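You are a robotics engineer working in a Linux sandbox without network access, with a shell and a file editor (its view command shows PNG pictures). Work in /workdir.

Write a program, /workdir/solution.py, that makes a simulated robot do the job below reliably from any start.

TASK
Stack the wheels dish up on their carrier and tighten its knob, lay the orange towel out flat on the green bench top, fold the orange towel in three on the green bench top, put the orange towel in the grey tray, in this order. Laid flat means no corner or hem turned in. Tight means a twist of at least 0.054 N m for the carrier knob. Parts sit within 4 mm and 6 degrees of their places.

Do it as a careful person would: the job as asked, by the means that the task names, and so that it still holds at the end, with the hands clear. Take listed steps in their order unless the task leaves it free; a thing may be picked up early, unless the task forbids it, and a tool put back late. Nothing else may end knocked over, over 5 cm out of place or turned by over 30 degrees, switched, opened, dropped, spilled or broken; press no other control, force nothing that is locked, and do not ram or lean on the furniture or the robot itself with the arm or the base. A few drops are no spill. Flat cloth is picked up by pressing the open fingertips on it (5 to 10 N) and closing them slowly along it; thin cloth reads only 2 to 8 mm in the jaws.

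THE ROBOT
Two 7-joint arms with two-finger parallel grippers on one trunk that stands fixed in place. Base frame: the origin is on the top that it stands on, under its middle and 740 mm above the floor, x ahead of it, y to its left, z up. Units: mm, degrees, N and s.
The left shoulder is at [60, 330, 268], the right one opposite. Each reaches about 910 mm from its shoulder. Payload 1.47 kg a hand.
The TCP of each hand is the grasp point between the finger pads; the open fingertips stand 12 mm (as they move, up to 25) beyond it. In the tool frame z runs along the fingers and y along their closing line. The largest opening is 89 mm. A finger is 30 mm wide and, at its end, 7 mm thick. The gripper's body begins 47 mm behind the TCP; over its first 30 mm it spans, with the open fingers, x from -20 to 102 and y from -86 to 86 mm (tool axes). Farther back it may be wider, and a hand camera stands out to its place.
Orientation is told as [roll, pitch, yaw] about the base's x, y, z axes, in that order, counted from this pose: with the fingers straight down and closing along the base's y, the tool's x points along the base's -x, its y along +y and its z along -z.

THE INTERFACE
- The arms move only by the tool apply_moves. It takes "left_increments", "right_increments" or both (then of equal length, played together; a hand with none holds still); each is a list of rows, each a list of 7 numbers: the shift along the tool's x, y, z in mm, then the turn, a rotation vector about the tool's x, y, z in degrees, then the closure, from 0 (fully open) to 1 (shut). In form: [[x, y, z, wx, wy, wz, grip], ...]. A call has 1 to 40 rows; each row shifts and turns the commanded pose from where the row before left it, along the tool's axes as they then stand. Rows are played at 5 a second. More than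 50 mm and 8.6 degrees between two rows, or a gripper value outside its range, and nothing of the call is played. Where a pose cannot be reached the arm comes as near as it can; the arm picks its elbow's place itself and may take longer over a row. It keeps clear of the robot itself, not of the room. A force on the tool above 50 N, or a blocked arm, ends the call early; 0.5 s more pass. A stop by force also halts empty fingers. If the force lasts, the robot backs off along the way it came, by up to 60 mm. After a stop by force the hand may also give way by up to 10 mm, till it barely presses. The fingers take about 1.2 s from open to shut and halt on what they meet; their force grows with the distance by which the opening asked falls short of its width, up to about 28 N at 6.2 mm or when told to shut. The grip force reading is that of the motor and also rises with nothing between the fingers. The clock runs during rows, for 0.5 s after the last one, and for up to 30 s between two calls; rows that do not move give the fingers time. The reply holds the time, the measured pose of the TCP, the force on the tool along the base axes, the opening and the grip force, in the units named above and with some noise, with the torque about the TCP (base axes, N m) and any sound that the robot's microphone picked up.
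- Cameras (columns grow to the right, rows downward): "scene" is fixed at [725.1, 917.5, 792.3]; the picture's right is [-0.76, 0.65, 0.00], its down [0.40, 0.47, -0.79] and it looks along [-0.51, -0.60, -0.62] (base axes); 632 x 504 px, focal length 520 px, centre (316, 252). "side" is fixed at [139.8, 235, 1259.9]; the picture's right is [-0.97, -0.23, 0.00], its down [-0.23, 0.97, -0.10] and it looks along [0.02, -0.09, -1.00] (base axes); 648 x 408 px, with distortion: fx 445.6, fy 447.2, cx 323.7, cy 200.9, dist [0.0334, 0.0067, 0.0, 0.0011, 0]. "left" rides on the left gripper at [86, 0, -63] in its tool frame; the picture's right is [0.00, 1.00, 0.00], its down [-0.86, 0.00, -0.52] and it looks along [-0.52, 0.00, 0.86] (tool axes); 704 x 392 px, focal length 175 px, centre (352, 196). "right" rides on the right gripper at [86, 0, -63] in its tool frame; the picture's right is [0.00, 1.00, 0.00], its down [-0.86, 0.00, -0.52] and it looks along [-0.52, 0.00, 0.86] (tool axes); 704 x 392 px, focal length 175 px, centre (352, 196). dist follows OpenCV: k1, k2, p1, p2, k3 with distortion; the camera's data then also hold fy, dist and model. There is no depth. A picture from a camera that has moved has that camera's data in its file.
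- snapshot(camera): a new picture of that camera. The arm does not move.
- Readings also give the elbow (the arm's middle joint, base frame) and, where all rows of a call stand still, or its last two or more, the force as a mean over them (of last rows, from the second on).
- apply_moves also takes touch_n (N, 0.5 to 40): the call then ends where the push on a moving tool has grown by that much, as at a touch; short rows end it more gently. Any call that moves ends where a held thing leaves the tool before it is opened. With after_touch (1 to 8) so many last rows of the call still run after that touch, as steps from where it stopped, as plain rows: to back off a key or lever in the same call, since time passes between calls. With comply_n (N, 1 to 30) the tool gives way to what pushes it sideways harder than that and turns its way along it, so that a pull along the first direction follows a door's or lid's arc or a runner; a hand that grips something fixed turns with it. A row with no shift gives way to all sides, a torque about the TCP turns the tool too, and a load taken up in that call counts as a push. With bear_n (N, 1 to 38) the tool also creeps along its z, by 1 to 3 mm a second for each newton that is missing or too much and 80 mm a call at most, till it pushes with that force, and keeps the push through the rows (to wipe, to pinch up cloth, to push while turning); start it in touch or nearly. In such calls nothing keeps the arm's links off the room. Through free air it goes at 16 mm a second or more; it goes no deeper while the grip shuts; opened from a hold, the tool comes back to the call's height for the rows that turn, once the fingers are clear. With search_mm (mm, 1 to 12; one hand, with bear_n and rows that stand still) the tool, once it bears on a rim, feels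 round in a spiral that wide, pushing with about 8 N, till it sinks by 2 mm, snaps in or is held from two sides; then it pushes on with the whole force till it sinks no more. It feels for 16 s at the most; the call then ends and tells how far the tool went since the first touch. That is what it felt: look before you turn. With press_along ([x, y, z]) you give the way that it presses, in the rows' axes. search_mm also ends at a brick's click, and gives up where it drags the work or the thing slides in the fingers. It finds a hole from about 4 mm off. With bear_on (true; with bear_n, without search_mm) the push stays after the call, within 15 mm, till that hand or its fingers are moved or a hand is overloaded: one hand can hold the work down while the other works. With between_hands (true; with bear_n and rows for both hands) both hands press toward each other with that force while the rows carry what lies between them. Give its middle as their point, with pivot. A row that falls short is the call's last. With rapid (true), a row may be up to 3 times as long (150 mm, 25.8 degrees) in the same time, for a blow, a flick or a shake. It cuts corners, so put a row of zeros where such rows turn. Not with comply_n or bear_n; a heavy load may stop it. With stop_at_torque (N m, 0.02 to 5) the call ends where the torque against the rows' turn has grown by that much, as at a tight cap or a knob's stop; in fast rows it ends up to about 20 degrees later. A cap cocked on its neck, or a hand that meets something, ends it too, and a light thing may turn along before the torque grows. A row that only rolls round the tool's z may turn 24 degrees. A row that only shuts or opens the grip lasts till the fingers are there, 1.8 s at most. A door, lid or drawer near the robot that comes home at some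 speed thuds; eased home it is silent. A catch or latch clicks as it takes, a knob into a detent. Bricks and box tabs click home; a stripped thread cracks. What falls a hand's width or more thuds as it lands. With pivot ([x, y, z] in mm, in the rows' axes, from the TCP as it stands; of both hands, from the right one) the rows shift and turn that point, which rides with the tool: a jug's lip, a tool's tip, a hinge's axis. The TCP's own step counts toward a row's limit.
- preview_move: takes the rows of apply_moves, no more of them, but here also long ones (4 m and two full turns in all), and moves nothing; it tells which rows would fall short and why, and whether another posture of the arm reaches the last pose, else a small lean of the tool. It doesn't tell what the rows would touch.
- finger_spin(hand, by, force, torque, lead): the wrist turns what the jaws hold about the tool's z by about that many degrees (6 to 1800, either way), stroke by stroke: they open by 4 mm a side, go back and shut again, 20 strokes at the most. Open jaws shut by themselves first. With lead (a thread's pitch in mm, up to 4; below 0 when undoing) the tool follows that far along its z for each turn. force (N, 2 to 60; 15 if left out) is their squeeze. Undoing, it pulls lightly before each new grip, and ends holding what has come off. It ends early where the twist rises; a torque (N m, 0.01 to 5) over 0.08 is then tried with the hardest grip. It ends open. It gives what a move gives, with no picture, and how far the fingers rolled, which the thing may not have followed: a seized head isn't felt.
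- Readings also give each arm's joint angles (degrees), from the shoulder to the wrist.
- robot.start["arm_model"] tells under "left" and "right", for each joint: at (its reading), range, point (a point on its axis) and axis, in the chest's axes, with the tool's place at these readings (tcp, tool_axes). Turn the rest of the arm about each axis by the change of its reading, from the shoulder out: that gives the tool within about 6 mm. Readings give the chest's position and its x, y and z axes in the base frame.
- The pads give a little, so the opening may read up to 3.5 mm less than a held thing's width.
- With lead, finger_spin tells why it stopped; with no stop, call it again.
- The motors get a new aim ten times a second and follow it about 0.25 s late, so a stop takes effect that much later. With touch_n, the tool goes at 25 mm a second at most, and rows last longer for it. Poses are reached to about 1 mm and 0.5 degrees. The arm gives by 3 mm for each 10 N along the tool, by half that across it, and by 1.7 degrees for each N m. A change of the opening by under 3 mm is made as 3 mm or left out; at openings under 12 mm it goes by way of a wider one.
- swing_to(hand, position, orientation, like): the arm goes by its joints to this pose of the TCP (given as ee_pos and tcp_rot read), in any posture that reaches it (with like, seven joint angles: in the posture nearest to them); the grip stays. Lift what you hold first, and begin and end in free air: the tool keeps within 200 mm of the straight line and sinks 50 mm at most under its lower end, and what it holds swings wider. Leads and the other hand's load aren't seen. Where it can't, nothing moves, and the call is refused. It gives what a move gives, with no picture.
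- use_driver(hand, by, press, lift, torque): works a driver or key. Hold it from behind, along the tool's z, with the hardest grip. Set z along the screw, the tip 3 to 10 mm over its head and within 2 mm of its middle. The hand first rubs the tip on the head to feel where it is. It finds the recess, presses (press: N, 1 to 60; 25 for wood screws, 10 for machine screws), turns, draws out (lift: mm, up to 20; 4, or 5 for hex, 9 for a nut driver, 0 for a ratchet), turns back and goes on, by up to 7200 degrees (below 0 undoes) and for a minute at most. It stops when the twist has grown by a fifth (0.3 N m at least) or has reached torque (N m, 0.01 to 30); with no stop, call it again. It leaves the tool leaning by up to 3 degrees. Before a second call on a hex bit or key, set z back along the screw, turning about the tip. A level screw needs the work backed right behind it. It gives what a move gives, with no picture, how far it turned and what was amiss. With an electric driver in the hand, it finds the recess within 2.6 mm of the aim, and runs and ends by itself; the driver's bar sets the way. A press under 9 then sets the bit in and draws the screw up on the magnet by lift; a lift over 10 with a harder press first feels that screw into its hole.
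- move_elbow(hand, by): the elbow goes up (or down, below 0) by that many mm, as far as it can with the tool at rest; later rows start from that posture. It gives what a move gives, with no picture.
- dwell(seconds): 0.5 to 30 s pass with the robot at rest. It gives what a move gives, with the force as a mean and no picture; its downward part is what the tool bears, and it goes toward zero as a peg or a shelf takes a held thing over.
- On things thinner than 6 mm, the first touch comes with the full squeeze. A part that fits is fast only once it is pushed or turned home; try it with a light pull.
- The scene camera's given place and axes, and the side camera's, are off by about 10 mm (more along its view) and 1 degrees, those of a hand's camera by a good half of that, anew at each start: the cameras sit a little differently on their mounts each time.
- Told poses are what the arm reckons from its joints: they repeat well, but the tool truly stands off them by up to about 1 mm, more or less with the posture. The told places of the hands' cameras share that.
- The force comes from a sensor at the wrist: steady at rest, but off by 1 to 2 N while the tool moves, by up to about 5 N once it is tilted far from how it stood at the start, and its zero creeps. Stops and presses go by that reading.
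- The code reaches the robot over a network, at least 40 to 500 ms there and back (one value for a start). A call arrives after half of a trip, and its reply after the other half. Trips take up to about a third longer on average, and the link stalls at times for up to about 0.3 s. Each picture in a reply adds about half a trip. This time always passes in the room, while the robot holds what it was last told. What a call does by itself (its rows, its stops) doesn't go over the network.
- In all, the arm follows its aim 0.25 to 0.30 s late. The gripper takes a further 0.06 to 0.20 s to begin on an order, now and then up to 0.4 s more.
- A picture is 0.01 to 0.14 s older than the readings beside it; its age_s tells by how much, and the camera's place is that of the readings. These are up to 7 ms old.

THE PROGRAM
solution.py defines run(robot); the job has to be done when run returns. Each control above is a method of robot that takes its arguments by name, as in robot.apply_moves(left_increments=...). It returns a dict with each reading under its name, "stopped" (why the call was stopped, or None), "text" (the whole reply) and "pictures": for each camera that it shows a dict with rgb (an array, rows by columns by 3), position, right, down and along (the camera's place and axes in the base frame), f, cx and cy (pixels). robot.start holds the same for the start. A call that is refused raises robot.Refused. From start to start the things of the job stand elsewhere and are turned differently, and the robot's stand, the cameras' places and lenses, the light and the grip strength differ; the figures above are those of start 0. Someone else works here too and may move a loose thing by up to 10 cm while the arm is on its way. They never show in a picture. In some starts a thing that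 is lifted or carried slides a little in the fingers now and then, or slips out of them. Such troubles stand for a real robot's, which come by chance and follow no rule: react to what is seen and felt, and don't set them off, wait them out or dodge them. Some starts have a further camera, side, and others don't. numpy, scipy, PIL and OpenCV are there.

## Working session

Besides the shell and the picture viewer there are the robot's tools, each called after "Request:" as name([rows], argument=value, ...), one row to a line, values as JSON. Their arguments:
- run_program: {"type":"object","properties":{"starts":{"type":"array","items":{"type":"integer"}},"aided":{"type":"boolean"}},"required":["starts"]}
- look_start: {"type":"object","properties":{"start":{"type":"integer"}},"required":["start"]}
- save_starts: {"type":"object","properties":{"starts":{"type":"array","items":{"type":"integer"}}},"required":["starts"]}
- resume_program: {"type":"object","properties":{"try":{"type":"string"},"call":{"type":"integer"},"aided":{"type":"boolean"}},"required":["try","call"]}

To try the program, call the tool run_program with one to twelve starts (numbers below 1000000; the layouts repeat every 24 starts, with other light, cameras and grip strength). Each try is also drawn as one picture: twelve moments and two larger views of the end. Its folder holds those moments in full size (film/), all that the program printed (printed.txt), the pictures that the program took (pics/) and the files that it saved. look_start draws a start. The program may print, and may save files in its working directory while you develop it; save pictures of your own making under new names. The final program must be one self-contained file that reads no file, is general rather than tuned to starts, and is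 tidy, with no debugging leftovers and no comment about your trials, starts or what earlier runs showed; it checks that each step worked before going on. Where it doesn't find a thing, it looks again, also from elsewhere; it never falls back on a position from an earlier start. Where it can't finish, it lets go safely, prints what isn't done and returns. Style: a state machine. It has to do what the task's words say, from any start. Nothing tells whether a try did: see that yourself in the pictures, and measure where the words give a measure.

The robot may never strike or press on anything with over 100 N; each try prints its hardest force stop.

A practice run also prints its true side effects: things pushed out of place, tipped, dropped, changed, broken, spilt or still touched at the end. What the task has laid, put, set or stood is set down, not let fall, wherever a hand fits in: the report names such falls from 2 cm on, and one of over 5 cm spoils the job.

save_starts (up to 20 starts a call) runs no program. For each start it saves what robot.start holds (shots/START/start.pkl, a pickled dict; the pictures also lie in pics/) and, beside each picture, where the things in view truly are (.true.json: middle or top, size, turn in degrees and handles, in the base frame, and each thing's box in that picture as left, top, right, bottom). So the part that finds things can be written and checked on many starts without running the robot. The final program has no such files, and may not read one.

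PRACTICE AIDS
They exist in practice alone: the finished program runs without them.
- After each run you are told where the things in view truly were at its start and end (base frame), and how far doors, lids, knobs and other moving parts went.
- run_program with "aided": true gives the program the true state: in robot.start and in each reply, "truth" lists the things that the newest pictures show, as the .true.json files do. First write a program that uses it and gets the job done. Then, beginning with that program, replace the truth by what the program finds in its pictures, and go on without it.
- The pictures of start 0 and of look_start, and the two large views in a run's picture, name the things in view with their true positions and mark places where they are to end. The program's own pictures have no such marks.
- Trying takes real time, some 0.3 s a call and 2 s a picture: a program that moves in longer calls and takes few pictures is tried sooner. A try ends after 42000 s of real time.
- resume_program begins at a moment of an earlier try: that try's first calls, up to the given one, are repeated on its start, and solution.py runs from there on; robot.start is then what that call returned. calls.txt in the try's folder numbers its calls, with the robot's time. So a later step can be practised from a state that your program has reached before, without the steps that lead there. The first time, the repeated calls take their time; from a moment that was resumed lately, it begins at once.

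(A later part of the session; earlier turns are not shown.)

View /workdir/tmp/m0.png

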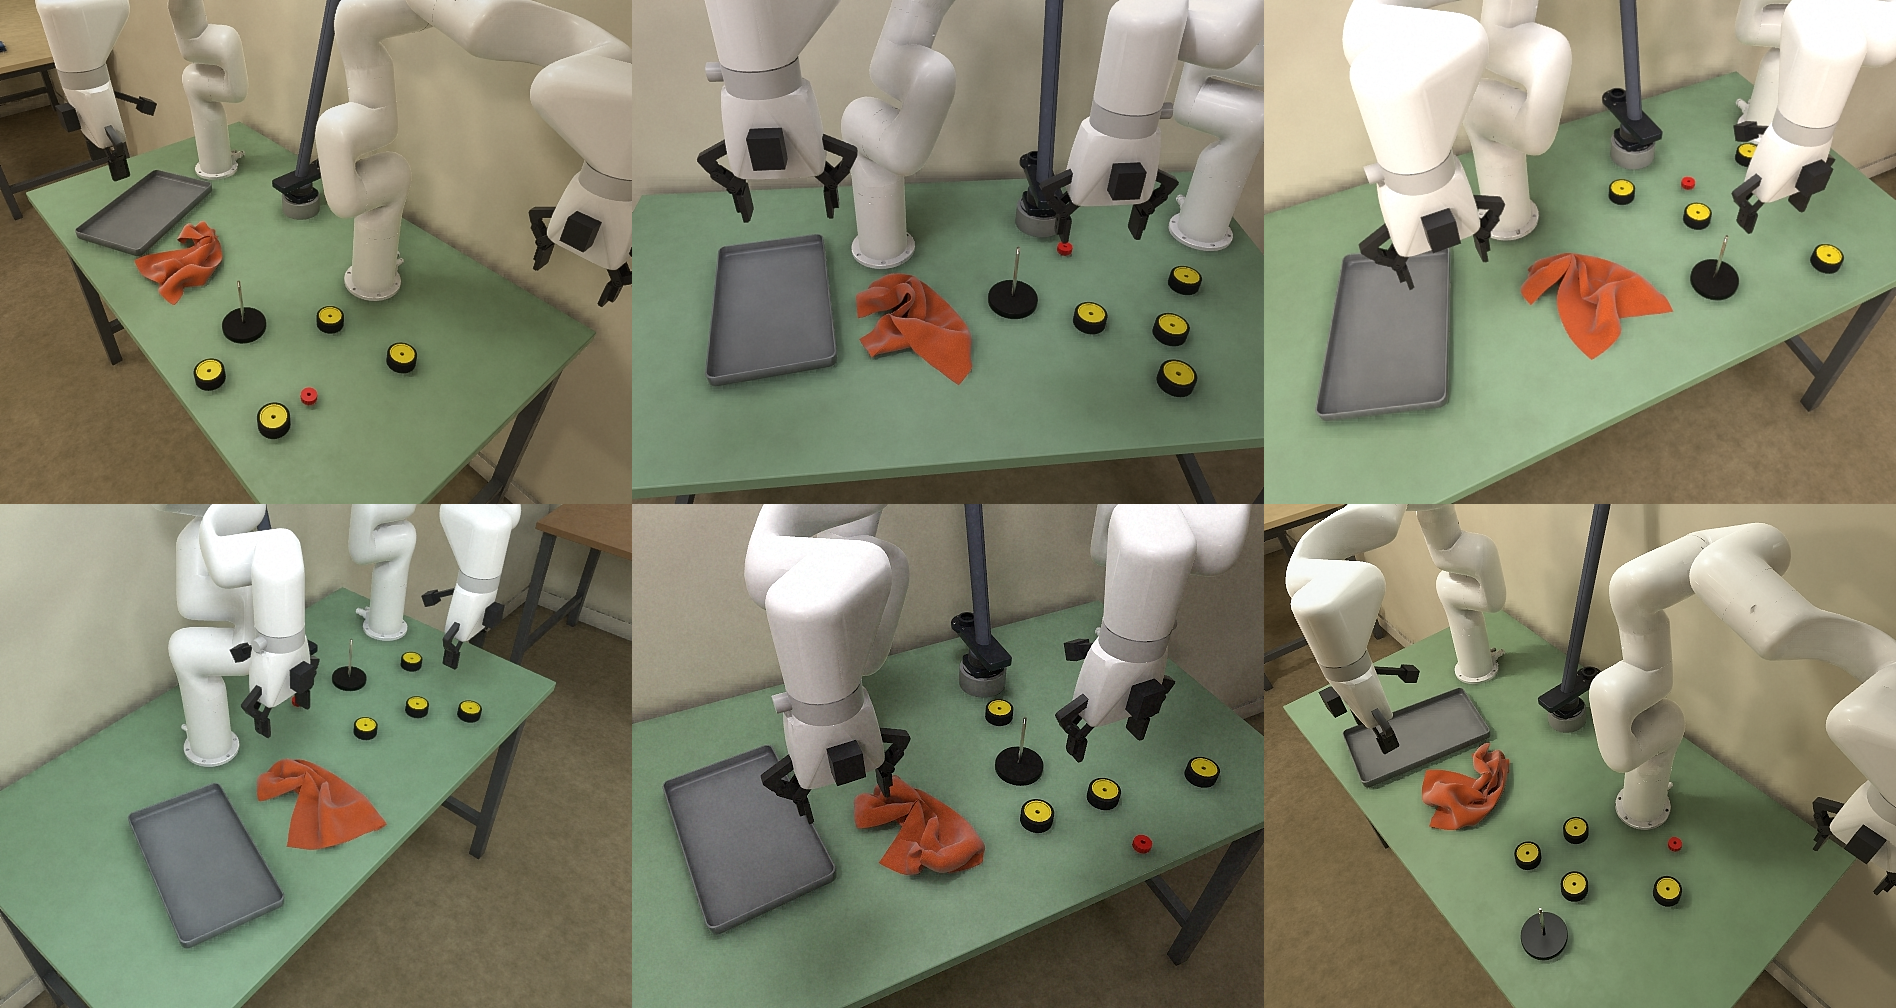

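View /workdir/tmp/m6.png

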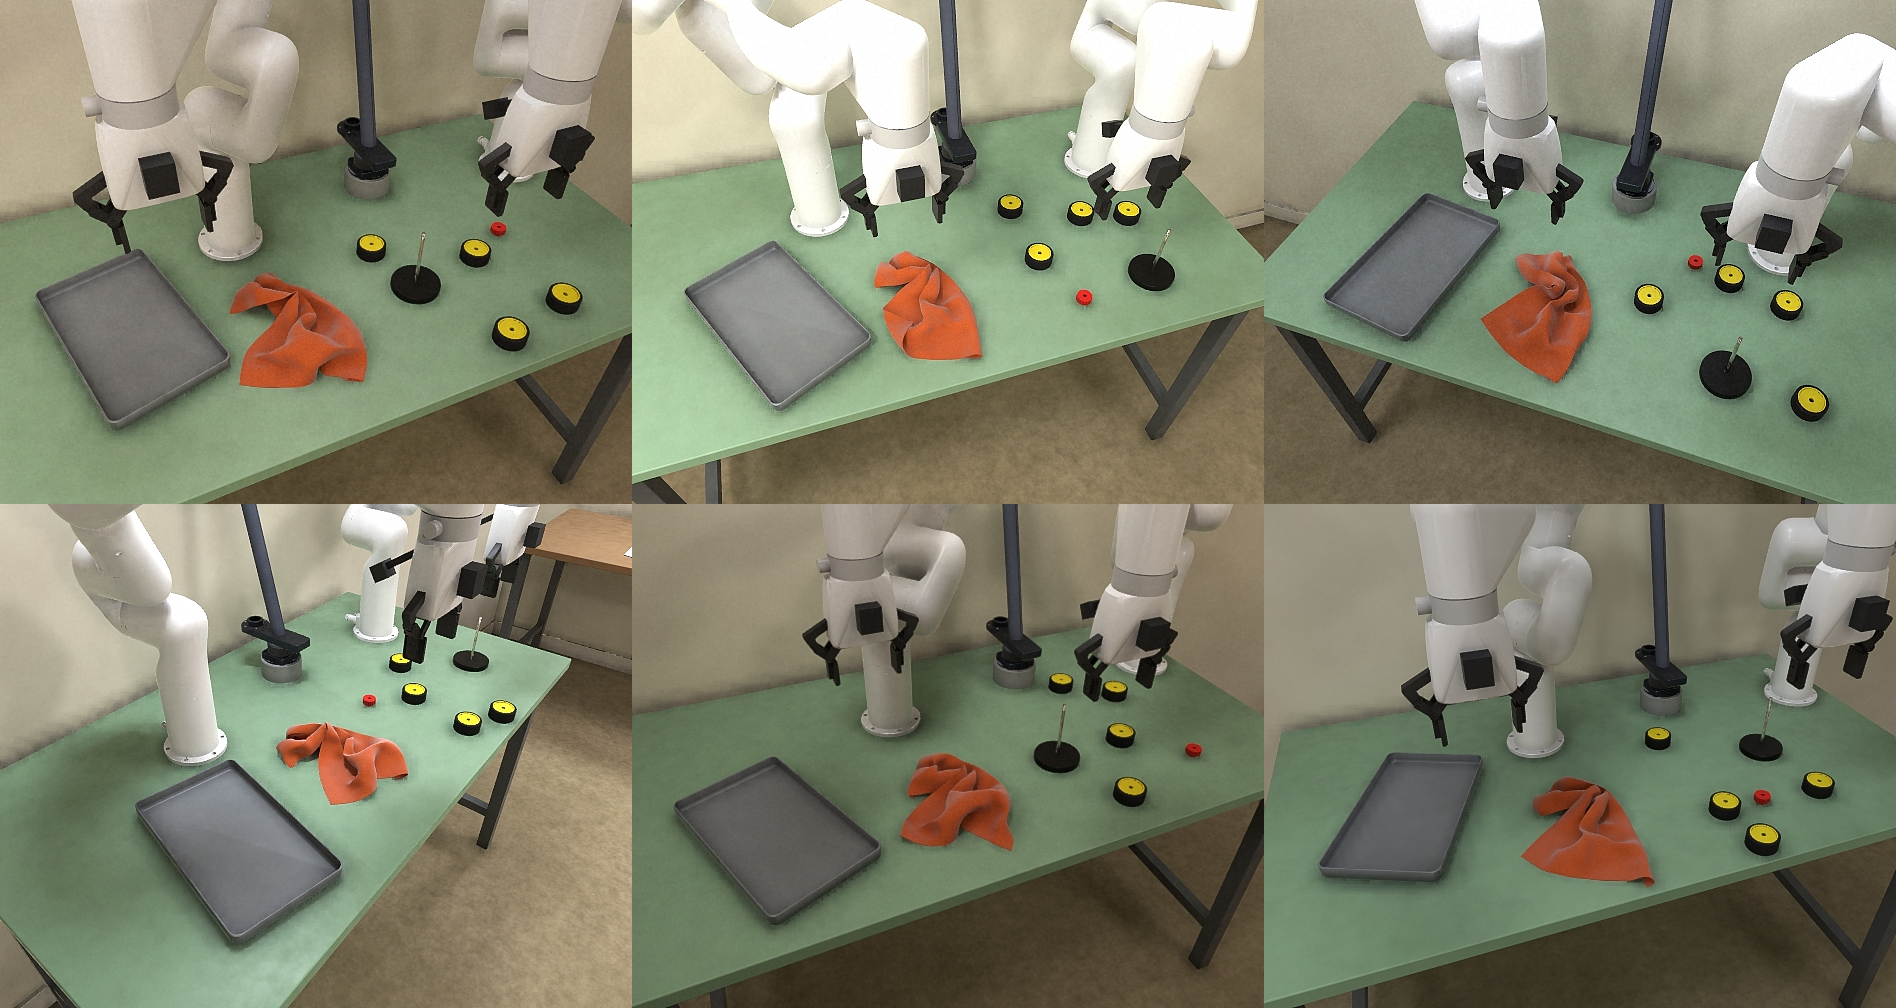

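View /workdir/tmp/m12.png

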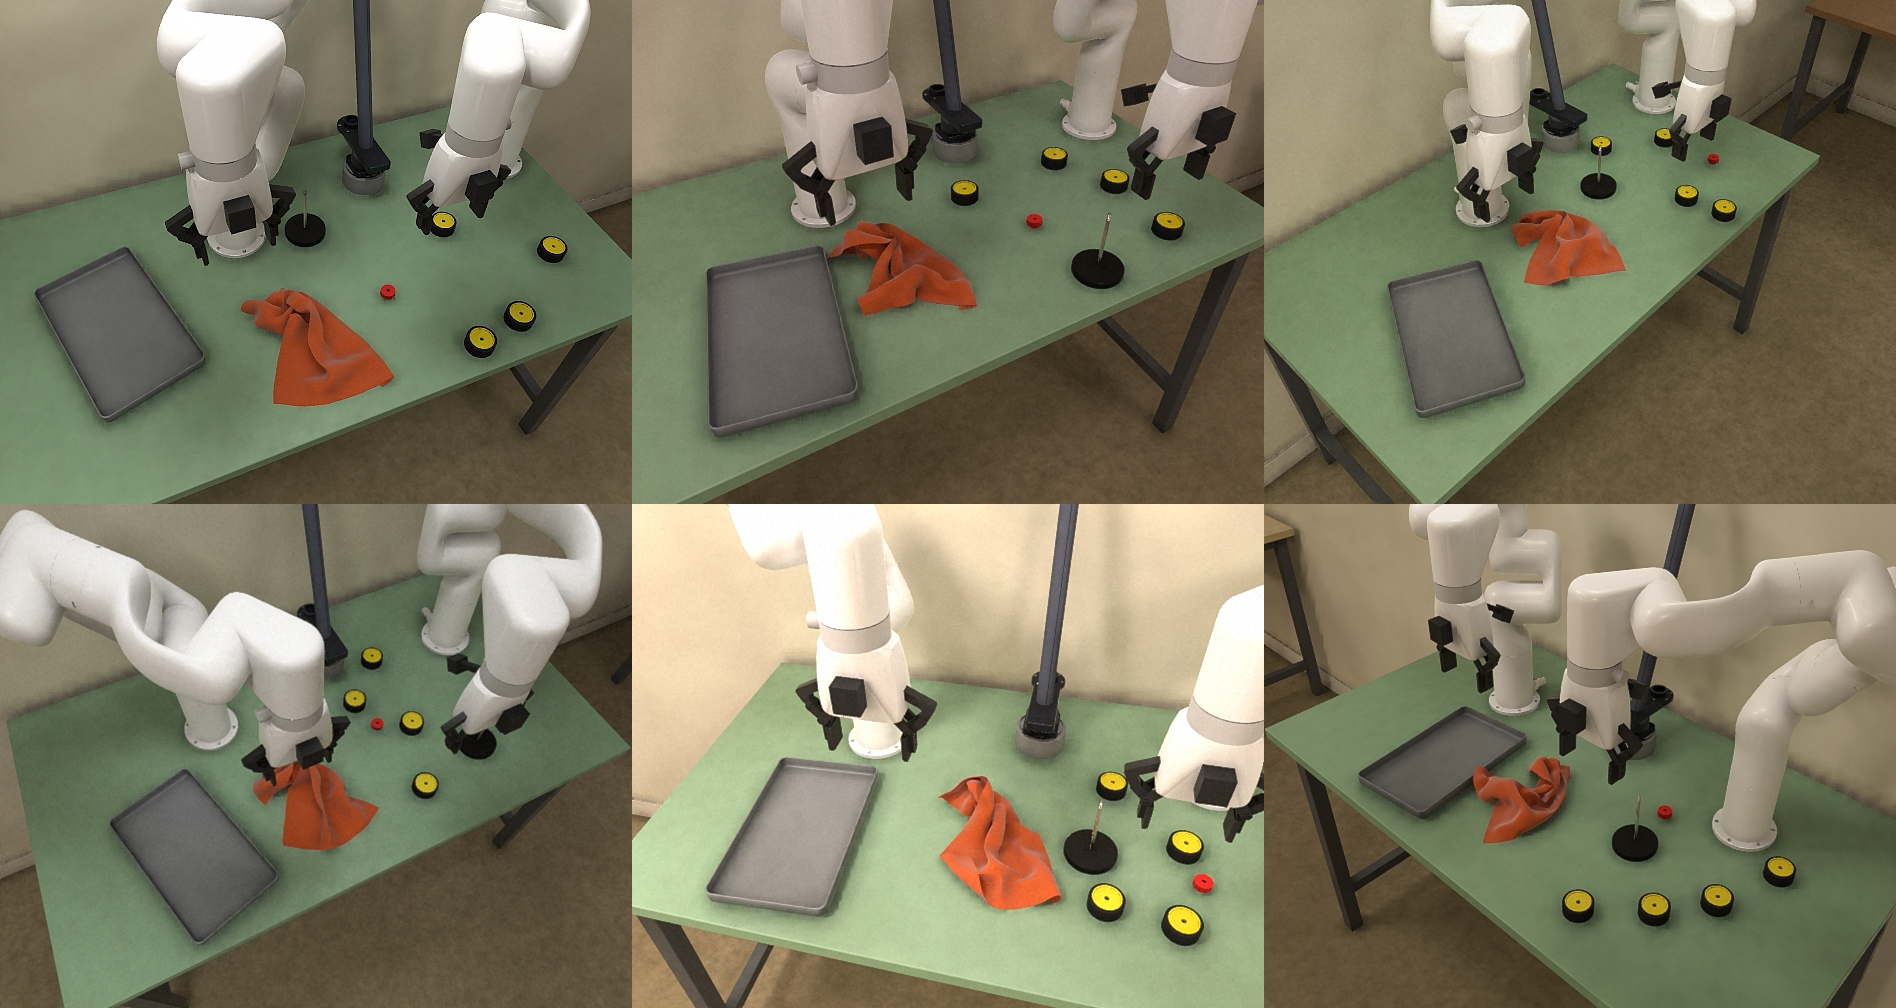

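```bash
cd /workdir; python3 -c "
import json,glob
for s in range(20):
    th={}
    for f in glob.glob(f'shots/{s}/pics/*.true.json'):
        for t in json.load(open(f))['things']:
            t.pop('box',None); th[json.dumps(t)]=t
    print('---',s)
    for k in sorted(th):
        t=th[k]; print('  ',t.pop('name'),' '.join(f'{a}={b}' for a,b in t.items()).replace('.0',''))
"
```

```text
--- 0
   carrier knob centre=[368, 480, 9] size=[30, 30, 18] yaw=125 tilt=0 foot_top_z=[0, 18]
   dish wheel centre=[180, 527, 13] size=[56, 55, 26] yaw=-99 tilt=0 foot_top_z=[0, 26]
   dish wheel centre=[217, 365, 13] size=[56, 55, 26] yaw=-43 tilt=0 foot_top_z=[0, 26]
   dish wheel centre=[444, 480, 13] size=[56, 55, 26] yaw=-39 tilt=0 foot_top_z=[0, 26]
   dish wheel centre=[477, 326, 13] size=[56, 55, 26] yaw=-72 tilt=0 foot_top_z=[0, 26]
   green bench top top=[180, 80, 0] size=[1290, 710] yaw=90
   grey tray centre=[319, -248, 13] size=[200, 330, 25] yaw=117 tilt=0 foot_top_z=[0, 25]
   grey tray top=[319, -248, 4] size=[190, 320] yaw=117
   orange towel centre=[328, -2, 16] corners=[[444, -60, 22], [436, 109, 1], [277, 48, 11], [268, -96, 8]] top_z=55 own_corners=[[314, -66, 1], [235, -38, 1], [436, 109, 1], [444, -60, 22]] lies_open=0.34
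   wheel carrier centre=[357, 259, 64] size=[90, 90, 127] yaw=-33 tilt=0 foot_top_z=[0, 127]
--- 1
   carrier knob centre=[103, 29, 9] size=[30, 30, 18] yaw=-46 tilt=0 foot_top_z=[0, 18]
   dish wheel centre=[215, 229, 13] size=[56, 55, 26] yaw=-97 tilt=0 foot_top_z=[0, 26]
   dish wheel centre=[295, 25, 13] size=[56, 55, 26] yaw=66 tilt=0 foot_top_z=[0, 26]
   dish wheel centre=[333, 155, 13] size=[56, 55, 26] yaw=85 tilt=0 foot_top_z=[0, 26]
   dish wheel centre=[434, 123, 13] size=[56, 55, 26] yaw=-82 tilt=0 foot_top_z=[0, 26]
   green bench top top=[180, -220, 0] size=[1290, 710] yaw=90
   grey tray centre=[206, -526, 13] size=[200, 330, 25] yaw=98 tilt=0 foot_top_z=[0, 25]
   grey tray top=[206, -526, 4] size=[190, 320] yaw=98
   orange towel centre=[263, -284, 16] corners=[[409, -216, 1], [294, -190, 12], [178, -356, 9], [299, -373, 1]] top_z=65 own_corners=[[250, -377, 1], [193, -308, 1], [409, -216, 1], [299, -373, 1]] lies_open=0.32
   wheel carrier centre=[231, -99, 64] size=[90, 90, 127] yaw=-47 tilt=0 foot_top_z=[0, 127]
--- 2
   carrier knob centre=[147, 54, 9] size=[30, 30, 18] yaw=6 tilt=0 foot_top_z=[0, 18]
   dish wheel centre=[108, -89, 13] size=[56, 55, 26] yaw=-41 tilt=0 foot_top_z=[0, 26]
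   dish wheel centre=[130, 227, 13] size=[56, 55, 26] yaw=-3 tilt=0 foot_top_z=[0, 26]
   dish wheel centre=[239, 14, 13] size=[56, 55, 26] yaw=-43 tilt=0 foot_top_z=[0, 26]
   dish wheel centre=[446, 171, 13] size=[56, 55, 26] yaw=-5 tilt=0 foot_top_z=[0, 26]
   green bench top top=[180, -220, 0] size=[1290, 710] yaw=90
   grey tray centre=[219, -614, 13] size=[200, 330, 25] yaw=71 tilt=0 foot_top_z=[0, 25]
   grey tray top=[219, -614, 4] size=[190, 320] yaw=71
   orange towel centre=[294, -280, 18] corners=[[433, -330, 1], [411, -152, 1], [218, -267, 22], [252, -382, 8]] top_z=73 own_corners=[[284, -377, 1], [204, -323, 1], [411, -152, 1], [433, -330, 1]] lies_open=0.37
   wheel carrier centre=[387, -47, 64] size=[90, 90, 127] yaw=82 tilt=0 foot_top_z=[0, 127]
--- 3
   carrier knob centre=[103, -84, 9] size=[30, 30, 18] yaw=60 tilt=0 foot_top_z=[0, 18]
   dish wheel centre=[218, 235, 13] size=[56, 55, 26] yaw=-35 tilt=0 foot_top_z=[0, 26]
   dish wheel centre=[290, -54, 13] size=[56, 55, 26] yaw=-165 tilt=0 foot_top_z=[0, 26]
   dish wheel centre=[336, 91, 13] size=[56, 55, 26] yaw=-127 tilt=0 foot_top_z=[0, 26]
   dish wheel centre=[440, 162, 13] size=[56, 55, 26] yaw=128 tilt=0 foot_top_z=[0, 26]
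   green bench top top=[180, -220, 0] size=[1290, 710] yaw=90
   grey tray centre=[286, -557, 13] size=[200, 330, 25] yaw=69 tilt=0 foot_top_z=[0, 25]
   grey tray top=[286, -557, 4] size=[190, 320] yaw=69
   orange towel centre=[332, -292, 14] corners=[[499, -249, 7], [233, -248, 12], [217, -335, 11], [382, -424, 1]] top_z=48 own_corners=[[269, -350, 1], [234, -283, 1], [490, -277, 3], [382, -424, 1]] lies_open=0.42
   wheel carrier centre=[136, 75, 64] size=[90, 90, 127] yaw=125 tilt=0 foot_top_z=[0, 127]
--- 4
   carrier knob centre=[497, 39, 9] size=[30, 30, 18] yaw=114 tilt=0 foot_top_z=[0, 18]
   dish wheel centre=[114, -20, 13] size=[56, 55, 26] yaw=115 tilt=0 foot_top_z=[0, 26]
   dish wheel centre=[375, -88, 13] size=[56, 55, 26] yaw=176 tilt=0 foot_top_z=[0, 26]
   dish wheel centre=[382, 45, 13] size=[56, 55, 26] yaw=124 tilt=0 foot_top_z=[0, 26]
   dish wheel centre=[414, 238, 13] size=[56, 55, 26] yaw=67 tilt=0 foot_top_z=[0, 26]
   green bench top top=[180, -220, 0] size=[1290, 710] yaw=90
   grey tray centre=[194, -545, 13] size=[200, 330, 25] yaw=95 tilt=0 foot_top_z=[0, 25]
   grey tray top=[194, -545, 4] size=[190, 320] yaw=95
   orange towel centre=[309, -283, 18] corners=[[392, -324, 9], [415, -212, 5], [210, -261, 1], [208, -357, 12]] top_z=59 own_corners=[[263, -345, 1], [210, -261, 1], [409, -270, 1], [319, -315, 6]] lies_open=0.3
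   wheel carrier centre=[255, -54, 64] size=[90, 90, 127] yaw=163 tilt=0 foot_top_z=[0, 127]
--- 5
   carrier knob centre=[88, 449, 9] size=[30, 30, 18] yaw=-161 tilt=0 foot_top_z=[0, 18]
   dish wheel centre=[182, 510, 13] size=[56, 55, 26] yaw=72 tilt=0 foot_top_z=[0, 26]
   dish wheel centre=[221, 279, 13] size=[56, 55, 26] yaw=64 tilt=0 foot_top_z=[0, 26]
   dish wheel centre=[312, 375, 13] size=[56, 55, 26] yaw=-167 tilt=0 foot_top_z=[0, 26]
   dish wheel centre=[337, 256, 13] size=[56, 55, 26] yaw=129 tilt=0 foot_top_z=[0, 26]
   green bench top top=[180, 80, 0] size=[1290, 710] yaw=90
   grey tray centre=[326, -213, 13] size=[200, 330, 25] yaw=78 tilt=0 foot_top_z=[0, 25]
   grey tray top=[326, -213, 4] size=[190, 320] yaw=78
   orange towel centre=[314, 24, 16] corners=[[452, 47, 7], [317, 106, 18], [212, -48, 25], [372, -93, 12]] top_z=53 own_corners=[[259, -72, 1], [225, 41, 1], [433, 25, 2], [372, -93, 12]] lies_open=0.36
   wheel carrier centre=[421, 409, 64] size=[90, 90, 127] yaw=-72 tilt=0 foot_top_z=[0, 127]
--- 6
   carrier knob centre=[249, 165, 9] size=[30, 30, 18] yaw=-73 tilt=0 foot_top_z=[0, 18]
   dish wheel centre=[203, -95, 13] size=[56, 55, 26] yaw=-18 tilt=0 foot_top_z=[0, 26]
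   dish wheel centre=[293, 79, 13] size=[56, 55, 26] yaw=39 tilt=0 foot_top_z=[0, 26]
   dish wheel centre=[454, 152, 13] size=[56, 55, 26] yaw=39 tilt=0 foot_top_z=[0, 26]
   dish wheel centre=[483, 16, 13] size=[56, 55, 26] yaw=-170 tilt=0 foot_top_z=[0, 26]
   green bench top top=[180, -220, 0] size=[1290, 710] yaw=90
   grey tray centre=[223, -555, 13] size=[200, 330, 25] yaw=104 tilt=0 foot_top_z=[0, 25]
   grey tray top=[223, -555, 4] size=[190, 320] yaw=104
   orange towel centre=[316, -301, 17] corners=[[467, -245, 4], [263, -244, 1], [210, -364, 8], [395, -421, 1]] top_z=54 own_corners=[[248, -391, 1], [211, -280, 1], [451, -271, 3], [395, -421, 1]] lies_open=0.4
   wheel carrier centre=[316, -64, 64] size=[90, 90, 127] yaw=119 tilt=0 foot_top_z=[0, 127]
--- 7
   carrier knob centre=[441, 116, 9] size=[30, 30, 18] yaw=95 tilt=0 foot_top_z=[0, 18]
   dish wheel centre=[163, 77, 13] size=[56, 55, 26] yaw=6 tilt=0 foot_top_z=[0, 26]
   dish wheel centre=[229, 216, 13] size=[56, 55, 26] yaw=127 tilt=0 foot_top_z=[0, 26]
   dish wheel centre=[258, 315, 13] size=[56, 55, 26] yaw=-42 tilt=0 foot_top_z=[0, 26]
   dish wheel centre=[319, 76, 13] size=[56, 55, 26] yaw=172 tilt=0 foot_top_z=[0, 26]
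   green bench top top=[180, -120, 0] size=[1290, 710] yaw=90
   grey tray centre=[315, -448, 13] size=[200, 330, 25] yaw=116 tilt=0 foot_top_z=[0, 25]
   grey tray top=[315, -448, 4] size=[190, 320] yaw=116
   orange towel centre=[344, -176, 13] corners=[[459, -239, 8], [503, -112, 1], [246, -169, 7], [253, -245, 15]] top_z=48 own_corners=[[296, -246, 1], [262, -158, 1], [496, -143, 4], [399, -209, 9]] lies_open=0.38
   wheel carrier centre=[419, 278, 64] size=[90, 90, 127] yaw=156 tilt=0 foot_top_z=[0, 127]
--- 8
   carrier knob centre=[153, 171, 9] size=[30, 30, 18] yaw=-180 tilt=0 foot_top_z=[0, 18]
   dish wheel centre=[173, 243, 13] size=[56, 55, 26] yaw=-146 tilt=0 foot_top_z=[0, 26]
   dish wheel centre=[203, 357, 13] size=[56, 55, 26] yaw=71 tilt=0 foot_top_z=[0, 26]
   dish wheel centre=[274, 103, 13] size=[56, 55, 26] yaw=-97 tilt=0 foot_top_z=[0, 26]
   dish wheel centre=[397, 411, 13] size=[56, 55, 26] yaw=-78 tilt=0 foot_top_z=[0, 26]
   green bench top top=[180, -20, 0] size=[1290, 710] yaw=90
   grey tray centre=[332, -366, 13] size=[200, 330, 25] yaw=82 tilt=0 foot_top_z=[0, 25]
   grey tray top=[332, -366, 4] size=[190, 320] yaw=82
   orange towel centre=[339, -73, 14] corners=[[494, -5, 1], [234, -62, 1], [251, -173, 14], [414, -189, 1]] top_z=61 own_corners=[[258, -155, 4], [234, -62, 1], [480, -51, 1], [414, -189, 1]] lies_open=0.43
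   wheel carrier centre=[385, 269, 64] size=[90, 90, 127] yaw=102 tilt=0 foot_top_z=[0, 127]
--- 9
   carrier knob centre=[248, 19, 9] size=[30, 30, 18] yaw=81 tilt=0 foot_top_z=[0, 18]
   dish wheel centre=[215, 207, 13] size=[56, 55, 26] yaw=64 tilt=0 foot_top_z=[0, 26]
   dish wheel centre=[314, 104, 13] size=[56, 55, 26] yaw=-18 tilt=0 foot_top_z=[0, 26]
   dish wheel centre=[461, 73, 13] size=[56, 55, 26] yaw=79 tilt=0 foot_top_z=[0, 26]
   dish wheel centre=[501, 162, 13] size=[56, 55, 26] yaw=-23 tilt=0 foot_top_z=[0, 26]
   green bench top top=[180, -120, 0] size=[1290, 710] yaw=90
   grey tray centre=[303, -460, 13] size=[200, 330, 25] yaw=77 tilt=0 foot_top_z=[0, 25]
   grey tray top=[303, -460, 4] size=[190, 320] yaw=77
   orange towel centre=[301, -174, 16] corners=[[446, -145, 13], [252, -115, 18], [198, -240, 13], [375, -291, 1]] top_z=63 own_corners=[[257, -247, 1], [229, -150, 1], [427, -162, 1], [375, -291, 1]] lies_open=0.37
   wheel carrier centre=[344, 340, 64] size=[90, 90, 127] yaw=-38 tilt=0 foot_top_z=[0, 127]
--- 10
   carrier knob centre=[406, 182, 9] size=[30, 30, 18] yaw=-40 tilt=0 foot_top_z=[0, 18]
   dish wheel centre=[161, 174, 13] size=[56, 55, 26] yaw=-10 tilt=0 foot_top_z=[0, 26]
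   dish wheel centre=[311, 78, 13] size=[56, 55, 26] yaw=-50 tilt=0 foot_top_z=[0, 26]
   dish wheel centre=[460, -14, 13] size=[56, 55, 26] yaw=-151 tilt=0 foot_top_z=[0, 26]
   dish wheel centre=[83, 80, 13] size=[56, 55, 26] yaw=122 tilt=0 foot_top_z=[0, 26]
   green bench top top=[180, -220, 0] size=[1290, 710] yaw=90
   grey tray centre=[308, -615, 13] size=[200, 330, 25] yaw=111 tilt=0 foot_top_z=[0, 25]
   grey tray top=[308, -615, 4] size=[190, 320] yaw=111
   orange towel centre=[340, -302, 17] corners=[[495, -272, 1], [331, -224, 18], [225, -301, 13], [403, -429, 14]] top_z=54 own_corners=[[316, -372, 1], [247, -277, 1], [495, -272, 1], [403, -429, 14]] lies_open=0.36
   wheel carrier centre=[314, -74, 64] size=[90, 90, 127] yaw=18 tilt=0 foot_top_z=[0, 127]
--- 11
   carrier knob centre=[401, 17, 9] size=[30, 30, 18] yaw=52 tilt=0 foot_top_z=[0, 18]
   dish wheel centre=[153, -79, 13] size=[56, 55, 26] yaw=-120 tilt=0 foot_top_z=[0, 26]
   dish wheel centre=[402, -63, 13] size=[56, 55, 26] yaw=-66 tilt=0 foot_top_z=[0, 26]
   dish wheel centre=[407, 137, 13] size=[56, 55, 26] yaw=-153 tilt=0 foot_top_z=[0, 26]
   dish wheel centre=[501, -50, 13] size=[56, 55, 26] yaw=-68 tilt=0 foot_top_z=[0, 26]
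   green bench top top=[180, -220, 0] size=[1290, 710] yaw=90
   grey tray centre=[220, -606, 13] size=[200, 330, 25] yaw=68 tilt=0 foot_top_z=[0, 25]
   grey tray top=[220, -606, 4] size=[190, 320] yaw=68
   orange towel centre=[350, -312, 13] corners=[[522, -259, 6], [305, -249, 20], [241, -358, 1], [393, -444, 1]] top_z=49 own_corners=[[299, -372, 1], [263, -274, 1], [523, -273, 1], [393, -444, 1]] lies_open=0.44
   wheel carrier centre=[249, 117, 64] size=[90, 90, 127] yaw=16 tilt=0 foot_top_z=[0, 127]
--- 12
   carrier knob centre=[321, -97, 9] size=[30, 30, 18] yaw=-14 tilt=0 foot_top_z=[0, 18]
   dish wheel centre=[203, 97, 13] size=[56, 55, 26] yaw=-126 tilt=0 foot_top_z=[0, 26]
   dish wheel centre=[351, 277, 13] size=[56, 55, 26] yaw=60 tilt=0 foot_top_z=[0, 26]
   dish wheel centre=[467, 113, 13] size=[56, 55, 26] yaw=1 tilt=0 foot_top_z=[0, 26]
   dish wheel centre=[487, 12, 13] size=[56, 55, 26] yaw=143 tilt=0 foot_top_z=[0, 26]
   green bench top top=[180, -220, 0] size=[1290, 710] yaw=90
   grey tray centre=[204, -606, 13] size=[200, 330, 25] yaw=105 tilt=0 foot_top_z=[0, 25]
   grey tray top=[204, -606, 4] size=[190, 320] yaw=105
   orange towel centre=[350, -281, 14] corners=[[455, -385, 1], [490, -170, 11], [243, -280, 8], [249, -380, 1]] top_z=49 own_corners=[[249, -380, 1], [257, -306, 1], [497, -196, 1], [455, -385, 1]] lies_open=0.43
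   wheel carrier centre=[103, -188, 64] size=[90, 90, 127] yaw=147 tilt=0 foot_top_z=[0, 127]
--- 13
   carrier knob centre=[306, 1, 9] size=[30, 30, 18] yaw=-109 tilt=0 foot_top_z=[0, 18]
   dish wheel centre=[149, 162, 13] size=[56, 55, 26] yaw=136 tilt=0 foot_top_z=[0, 26]
   dish wheel centre=[165, -70, 13] size=[56, 55, 26] yaw=-64 tilt=0 foot_top_z=[0, 26]
   dish wheel centre=[280, 218, 13] size=[56, 55, 26] yaw=-10 tilt=0 foot_top_z=[0, 26]
   dish wheel centre=[441, 208, 13] size=[56, 55, 26] yaw=-109 tilt=0 foot_top_z=[0, 26]
   green bench top top=[180, -220, 0] size=[1290, 710] yaw=90
   grey tray centre=[334, -504, 13] size=[200, 330, 25] yaw=79 tilt=0 foot_top_z=[0, 25]
   grey tray top=[334, -504, 4] size=[190, 320] yaw=79
   orange towel centre=[285, -279, 18] corners=[[366, -371, 2], [436, -202, 1], [184, -272, 8], [206, -377, 1]] top_z=62 own_corners=[[206, -377, 1], [206, -268, 1], [430, -231, 2], [366, -371, 2]] lies_open=0.34
   wheel carrier centre=[464, 24, 64] size=[90, 90, 127] yaw=-158 tilt=0 foot_top_z=[0, 127]
--- 14
   carrier knob centre=[350, 205, 9] size=[30, 30, 18] yaw=18 tilt=0 foot_top_z=[0, 18]
   dish wheel centre=[103, 46, 13] size=[56, 55, 26] yaw=128 tilt=0 foot_top_z=[0, 26]
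   dish wheel centre=[202, 193, 13] size=[56, 55, 26] yaw=82 tilt=0 foot_top_z=[0, 26]
   dish wheel centre=[389, 33, 13] size=[56, 55, 26] yaw=-143 tilt=0 foot_top_z=[0, 26]
   dish wheel centre=[485, 49, 13] size=[56, 55, 26] yaw=61 tilt=0 foot_top_z=[0, 26]
   green bench top top=[180, -220, 0] size=[1290, 710] yaw=90
   grey tray centre=[302, -621, 13] size=[200, 330, 25] yaw=63 tilt=0 foot_top_z=[0, 25]
   grey tray top=[302, -621, 4] size=[190, 320] yaw=63
   orange towel centre=[266, -286, 15] corners=[[435, -252, 1], [257, -210, 23], [150, -272, 4], [299, -427, 1]] top_z=50 own_corners=[[221, -344, 1], [170, -252, 1], [435, -252, 1], [299, -427, 1]] lies_open=0.42
   wheel carrier centre=[204, -80, 64] size=[90, 90, 127] yaw=125 tilt=0 foot_top_z=[0, 127]
--- 15
   carrier knob centre=[229, 25, 9] size=[30, 30, 18] yaw=-174 tilt=0 foot_top_z=[0, 18]
   dish wheel centre=[147, 8, 13] size=[56, 55, 26] yaw=47 tilt=0 foot_top_z=[0, 26]
   dish wheel centre=[263, 99, 13] size=[56, 55, 26] yaw=64 tilt=0 foot_top_z=[0, 26]
   dish wheel centre=[417, 39, 13] size=[56, 55, 26] yaw=-107 tilt=0 foot_top_z=[0, 26]
   dish wheel centre=[47, 112, 13] size=[56, 55, 26] yaw=-126 tilt=0 foot_top_z=[0, 26]
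   green bench top top=[180, -120, 0] size=[1290, 710] yaw=90
   grey tray centre=[333, -469, 13] size=[200, 330, 25] yaw=106 tilt=0 foot_top_z=[0, 25]
   grey tray top=[333, -469, 4] size=[190, 320] yaw=106
   orange towel centre=[313, -204, 17] corners=[[451, -222, 10], [415, -74, 1], [230, -194, 17], [258, -304, 13]] top_z=66 own_corners=[[302, -294, 1], [219, -233, 1], [415, -74, 1], [402, -297, 1]] lies_open=0.39
   wheel carrier centre=[371, 210, 64] size=[90, 90, 127] yaw=-95 tilt=0 foot_top_z=[0, 127]
--- 16
   carrier knob centre=[305, 295, 9] size=[30, 30, 18] yaw=-177 tilt=0 foot_top_z=[0, 18]
   dish wheel centre=[111, 148, 13] size=[56, 55, 26] yaw=115 tilt=0 foot_top_z=[0, 26]
   dish wheel centre=[235, 271, 13] size=[56, 55, 26] yaw=29 tilt=0 foot_top_z=[0, 26]
   dish wheel centre=[376, 146, 13] size=[56, 55, 26] yaw=117 tilt=0 foot_top_z=[0, 26]
   dish wheel centre=[391, 258, 13] size=[56, 55, 26] yaw=171 tilt=0 foot_top_z=[0, 26]
   green bench top top=[180, -20, 0] size=[1290, 710] yaw=90
   grey tray centre=[336, -381, 13] size=[200, 330, 25] yaw=94 tilt=0 foot_top_z=[0, 25]
   grey tray top=[336, -381, 4] size=[190, 320] yaw=94
   orange towel centre=[272, -52, 18] corners=[[415, -28, 3], [383, 78, 9], [181, -44, 1], [221, -162, 23]] top_z=73 own_corners=[[221, -162, 23], [183, -71, 1], [388, 66, 1], [327, -77, 3]] lies_open=0.38
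   wheel carrier centre=[274, 118, 64] size=[90, 90, 127] yaw=174 tilt=0 foot_top_z=[0, 127]
--- 17
   carrier knob centre=[138, 192, 9] size=[30, 30, 18] yaw=-94 tilt=0 foot_top_z=[0, 18]
   dish wheel centre=[124, 443, 13] size=[56, 55, 26] yaw=173 tilt=0 foot_top_z=[0, 26]
   dish wheel centre=[260, 397, 13] size=[56, 55, 26] yaw=84 tilt=0 foot_top_z=[0, 26]
   dish wheel centre=[351, 328, 13] size=[56, 55, 26] yaw=2 tilt=0 foot_top_z=[0, 26]
   dish wheel centre=[435, 227, 13] size=[56, 55, 26] yaw=37 tilt=0 foot_top_z=[0, 26]
   green bench top top=[180, -20, 0] size=[1290, 710] yaw=90
   grey tray centre=[329, -264, 13] size=[200, 330, 25] yaw=96 tilt=0 foot_top_z=[0, 25]
   grey tray top=[329, -264, 4] size=[190, 320] yaw=96
   orange towel centre=[278, -47, 19] corners=[[440, -18, 1], [289, 34, 20], [168, -51, 7], [314, -175, 30]] top_z=60 own_corners=[[225, -120, 1], [178, -27, 1], [440, -18, 1], [314, -175, 30]] lies_open=0.35
   wheel carrier centre=[243, 199, 64] size=[90, 90, 127] yaw=-69 tilt=0 foot_top_z=[0, 127]
--- 18
   carrier knob centre=[154, 419, 9] size=[30, 30, 18] yaw=-125 tilt=0 foot_top_z=[0, 18]
   dish wheel centre=[151, 604, 13] size=[56, 55, 26] yaw=-32 tilt=0 foot_top_z=[0, 26]
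   dish wheel centre=[417, 466, 13] size=[56, 55, 26] yaw=-106 tilt=0 foot_top_z=[0, 26]
   dish wheel centre=[445, 555, 13] size=[56, 55, 26] yaw=169 tilt=0 foot_top_z=[0, 26]
   dish wheel centre=[448, 382, 13] size=[56, 55, 26] yaw=97 tilt=0 foot_top_z=[0, 26]
   green bench top top=[180, 180, 0] size=[1290, 710] yaw=90
   grey tray centre=[264, -128, 13] size=[200, 330, 25] yaw=94 tilt=0 foot_top_z=[0, 25]
   grey tray top=[264, -128, 4] size=[190, 320] yaw=94
   orange towel centre=[358, 129, 13] corners=[[491, 108, 1], [518, 213, 1], [241, 150, 5], [239, 31, 1]] top_z=48 own_corners=[[251, 24, 1], [254, 136, 1], [518, 213, 1], [425, 101, 26]] lies_open=0.42
   wheel carrier centre=[250, 306, 64] size=[90, 90, 127] yaw=151 tilt=0 foot_top_z=[0, 127]
--- 19
   carrier knob centre=[215, 162, 9] size=[30, 30, 18] yaw=-162 tilt=0 foot_top_z=[0, 18]
   dish wheel centre=[115, 223, 13] size=[56, 55, 26] yaw=29 tilt=0 foot_top_z=[0, 26]
   dish wheel centre=[313, 324, 13] size=[56, 55, 26] yaw=135 tilt=0 foot_top_z=[0, 26]
   dish wheel centre=[400, 27, 13] size=[56, 55, 26] yaw=126 tilt=0 foot_top_z=[0, 26]
   dish wheel centre=[511, 117, 13] size=[56, 55, 26] yaw=156 tilt=0 foot_top_z=[0, 26]
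   green bench top top=[180, -120, 0] size=[1290, 710] yaw=90
   grey tray centre=[245, -521, 13] size=[200, 330, 25] yaw=95 tilt=0 foot_top_z=[0, 25]
   grey tray top=[245, -521, 4] size=[190, 320] yaw=95
   orange towel centre=[361, -149, 16] corners=[[512, -118, 3], [339, -78, 20], [254, -196, 2], [407, -275, 1]] top_z=63 own_corners=[[301, -225, 1], [275, -125, 1], [490, -141, 2], [407, -275, 1]] lies_open=0.4
   wheel carrier centre=[271, 59, 64] size=[90, 90, 127] yaw=132 tilt=0 foot_top_z=[0, 127]
```

```bash
cd /workdir; mkdir -p dev; cat > dev/base0.py <<'EOF'
import math, time, pickle
import numpy as np, cv2
from scipy.spatial.transform import Rotation as Rot
R0=np.diag([-1.,1.,-1.])
def rot(rpy): return Rot.from_euler('xyz',rpy,degrees=True).as_matrix()@R0
def rpy(R): return Rot.from_matrix(R@R0).as_euler('xyz',degrees=True)
def down(yaw,pitch=0.,roll=0.): return rot([roll,pitch,yaw])
np.set_printoptions(precision=1,suppress=True,linewidth=200)
class Bot:
    def __init__(s,robot):
        s.r=robot; s.last=robot.start; s.truth=robot.start.get('truth')
        s.grip={h:(1. if robot.start[h+'_finger_force']>3 else 1-robot.start[h+'_gripper_width']/89) for h in('left','right')}
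        s.t0=time.time()
    def pos(s,h): return np.array(s.last[h+'_ee_pos'],float)
    def R(s,h): return rot(s.last[h+'_tcp_rot'])
    def take(s,r,tag='',hs=()):
        if 'left_ee_pos' in r: s.last=r
        if r.get('truth'): s.truth=r['truth']
        for h in hs:
            print(f"[{r['clock']:.1f}|{time.time()-s.t0:.0f}] {tag} {h} p={r[h+'_ee_pos']} r={r[h+'_tcp_rot']} F={r[h+'_contact_force']} T={r[h+'_wrist_torque']} w={r[h+'_gripper_width']} g={r[h+'_finger_force']} stop={r['stopped']}")
        return r
    def rows(s,h,ways,n=None):
        p,R,g=s.pos(h),s.R(h),s.grip[h]; out=[]
        for w in ways:
            q=np.array(w.get('p',p),float)+np.array(w.get('d',(0,0,0)),float); Q=w.get('R',R); g2=w.get('g',g)
            rv=Rot.from_matrix(R.T@Q).as_rotvec()
            k=w.get('n') or max(1,math.ceil(np.linalg.norm(q-p)/w.get('v',40)),math.ceil(np.degrees(np.linalg.norm(rv))/8))
            for i in range(k):
                Ri=R@Rot.from_rotvec(rv*i/k).as_matrix()
                out.append([*map(float,Ri.T@(q-p)/k),*map(float,np.degrees(rv)/k),float(np.clip(g+(g2-g)*(i+1)/k,0,1))])
            p,R,g=q,Q,g2
        return out
    def move(s,tag='',left=None,right=None,**kw):
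        rows={h:s.rows(h,w if isinstance(w,list) else [w]) for h,w in(('left',left),('right',right)) if w is not None}
        n=max(map(len,rows.values()))
        for h in rows: rows[h]+=[[0]*6+[rows[h][-1][6]]]*(n-len(rows[h]))
        for i in range(0,n,40):
            r=s.r.apply_moves(**{h+'_increments':v[i:i+40] for h,v in rows.items()},**kw)
            for h in rows: s.grip[h]=rows[h][i:i+40][-1][6]
            s.take(r,tag,rows)
            if r['stopped']: break
        return r
    def go(s,h,tag='',kw={},**w): return s.move(tag,**{h:w},**kw)
    def snap(s,c):
        r=s.r.snapshot(camera=c); s.take(r); return r['pictures'][c]
    def things(s,name): return [t for t in s.truth if t['name']==name]
EOF
cat > dev/e1.py <<'EOF'
def run(robot):
    b=Bot(robot)
    W=[np.array(t['centre']) for t in b.things('dish wheel')]
    C=np.array(b.things('wheel carrier')[0]['centre']); K=np.array(b.things('carrier knob')[0]['centre']); T=np.array(b.things('orange towel')[0]['centre'])
    print(W,C,K,T)
    r=b.go('right','towel',p=[T[0]+110,T[1],200],R=down(0,31)); print(r['text'], r.keys(), r['pictures'].keys())
    r=robot.snapshot(camera='right'); print(r['text'], r.keys())
    b.go('left','car',p=[C[0],C[1],170],R=down(0)); b.snap('left')
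    b.go('left','car',p=[C[0]-20,C[1],130],R=down(0)); b.snap('left')
    b.go('left','car',p=[C[0]-20,C[1],180],R=down(0))
    w=max(W,key=lambda w:w[0])
    b.go('left','wheel',p=[w[0],w[1],180],R=down(90))
    b.go('left','wheel',p=[w[0],w[1],60]); b.snap('left')
    b.go('left','wheel',p=[w[0],w[1],30]); b.snap('left')
    r=b.go('left','grip',g=1); print(r['text']); b.snap('left')
    b.go('left','lift',d=[0,0,150]); b.snap('left')
    b.go('left','car',p=[C[0],C[1],170]); b.snap('left')
    r=b.go('left','car',p=[C[0],C[1],140],v=4,kw=dict(touch_n=4)); print(r['text']); b.snap('left')
    b.snap('scene')
EOF
cat dev/base0.py dev/e1.py > solution.py
```

```text
(no output)
```

Request:
run_program(starts=[8], aided=true)

```text
start 8: the program ran to its end; ended at 23 s after 21 calls; force stops 0; side effects: rw wheel1 is still touched; picture: runs/002_start8/film.png
truly, at the start (base frame, mm): wheel carrier middle [385.0, 269.0, 64.0], turned 102.0 degrees; dish wheel middle [173.0, 243.0, 13.0], turned -146.0 degrees; dish wheel middle [397.0, 411.0, 13.0], turned -78.0 degrees; dish wheel middle [203.0, 357.0, 13.0], turned 71.0 degrees; dish wheel middle [274.0, 103.0, 13.0], turned -97.0 degrees; carrier knob middle [153.0, 171.0, 9.0], turned -180.0 degrees; orange towel middle [339.0, -73.0, 14.0], its own corners [[258.0, -155.0, 4.0], [234.0, -62.0, 1.0], [480.0, -51.0, 1.0], [414.0, -189.0, 1.0]], 43% lying open; green bench top top [180.0, -20.0, 0.0], turned 90.0 degrees; grey tray top [332.0, -366.0, 4.0], turned 82.0 degrees; grey tray middle [332.0, -366.0, 13.0], turned 82.0 degrees
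truly, at the end (base frame, mm): wheel carrier middle [385.0, 269.0, 64.0], turned 102.0 degrees; dish wheel middle [173.0, 243.0, 13.0], turned -146.0 degrees; dish wheel middle [385.0, 270.0, 123.0], turned -78.0 degrees; dish wheel middle [203.0, 357.0, 13.0], turned 71.0 degrees; dish wheel middle [274.0, 103.0, 13.0], turned -97.0 degrees; carrier knob middle [153.0, 171.0, 9.0], turned -180.0 degrees; orange towel middle [339.0, -73.0, 14.0], its own corners [[258.0, -155.0, 4.0], [234.0, -62.0, 1.0], [480.0, -51.0, 1.0], [414.0, -189.0, 1.0]], 43% lying open; green bench top top [180.0, -20.0, 0.0], turned 90.0 degrees; grey tray top [332.0, -366.0, 4.0], turned 82.0 degrees; grey tray middle [332.0, -366.0, 13.0], turned 82.0 degrees
None
[9.7|34] wheel left p=[396.6, 411.7, 179.3] r=[0.0, 0.4, 90.3] F=[0.1, -0.2, -0.1] T=[0.03, 0.01, -0.01] w=88.9 g=0.0 stop=None
[11.1|38] wheel left p=[396.3, 410.7, 59.7] r=[0.2, 0.2, 90.2] F=[0.1, -0.3, -0.1] T=[0.04, 0.01, 0.0] w=88.9 g=0.1 stop=None
[12.5|45] wheel left p=[397.6, 411.0, 30.0] r=[-0.1, 0.2, 90.1] F=[0.3, 0.0, 0.1] T=[0.0, 0.05, 0.01] w=88.9 g=0.0 stop=None
[15.1|57] grip left p=[397.3, 411.3, 30.0] r=[-0.1, 0.1, 90.2] F=[0.0, -0.3, 0.4] T=[0.04, -0.03, 0.01] w=56.6 g=26.9 stop=None
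clock: 15.1
left_ee_pos: [397.3, 411.3, 30.0]
left_tcp_rot: [-0.1, 0.1, 90.2]
left_contact_force: [0.0, -0.3, 0.4]
left_mean force: [-0.07, -0.08, 0.36]
left_wrist_torque: [0.04, -0.03, 0.01]
left_gripper_width: 56.6
left_finger_force: 26.9
left_joint angles: [87.0, -9.5, -104.4, 153.7, -21.3, 25.5, -88.0]
left_elbow: [107.8, 393.9, 555.1]
right_ee_pos: [448.6, -73.2, 200.0]
right_tcp_rot: [0.0, 31.2, 0.2]
right_contact_force: [-0.1, -0.1, 0.0]
right_mean force: [-0.1, -0.12, -0.06]
right_wrist_torque: [0.01, -0.02, -0.01]
right_gripper_width: 88.9
right_finger_force: 0.1
right_joint angles: [39.3, 24.4, -16.1, 90.0, 18.2, 95.8, -160.3]
right_elbow: [199.0, -234.9, 513.8]
left joints allow a turn about the tool's z of: [120.0, -270.0]
chest position: [0.1, 0.1, 267.9]
chest axes: [[1.0, 0.0, 0.0], [0.0, 1.0, 0.0], [0.0, 0.0, 1.0]]
[17.2|68] lift left p=[397.6, 410.7, 180.3] r=[0.0, 0.2, 90.1] F=[0.2, -0.4, -0.2] T=[0.04, 0.03, 0.0] w=56.6 g=26.7 stop=None
[19.1|80] car left p=[385.8, 269.2, 169.6] r=[0.0, 0.1, 90.2] F=[-0.1, 0.2, -0.8] T=[-0.04, -0.02, 0.0] w=56.6 g=27.4 stop=None
[21.9|95] car left p=[385.2, 269.5, 139.9] r=[0.0, 0.1, 90.3] F=[0.2, 0.2, -0.5] T=[-0.03, 0.03, 0.0] w=56.6 g=27.1 stop=None
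clock: 21.9
left_ee_pos: [385.2, 269.5, 139.9]
left_tcp_rot: [0.0, 0.1, 90.3]
left_contact_force: [0.2, 0.2, -0.5]
left_wrist_torque: [-0.03, 0.03, 0.0]
left_gripper_width: 56.6
left_finger_force: 27.1
left_joint angles: [51.8, -25.9, -41.4, 151.6, -21.9, 50.5, -62.0]
left_elbow: [29.8, 424.1, 549.1]
right_ee_pos: [448.6, -73.2, 200.0]
right_tcp_rot: [0.0, 31.2, 0.2]
right_contact_force: [-0.2, -0.1, 0.0]
right_wrist_torque: [0.01, -0.03, -0.01]
right_gripper_width: 88.9
right_finger_force: 0.0
right_joint angles: [39.3, 24.4, -16.1, 90.1, 18.2, 95.8, -160.3]
right_elbow: [199.0, -235.0, 514.0]
left joints allow a turn about the tool's z of: [140.0, -260.0]
chest position: [0.1, 0.1, 267.9]
chest axes: [[1.0, 0.0, 0.0], [0.0, 1.0, 0.0], [0.0, 0.0, 1.0]]
```

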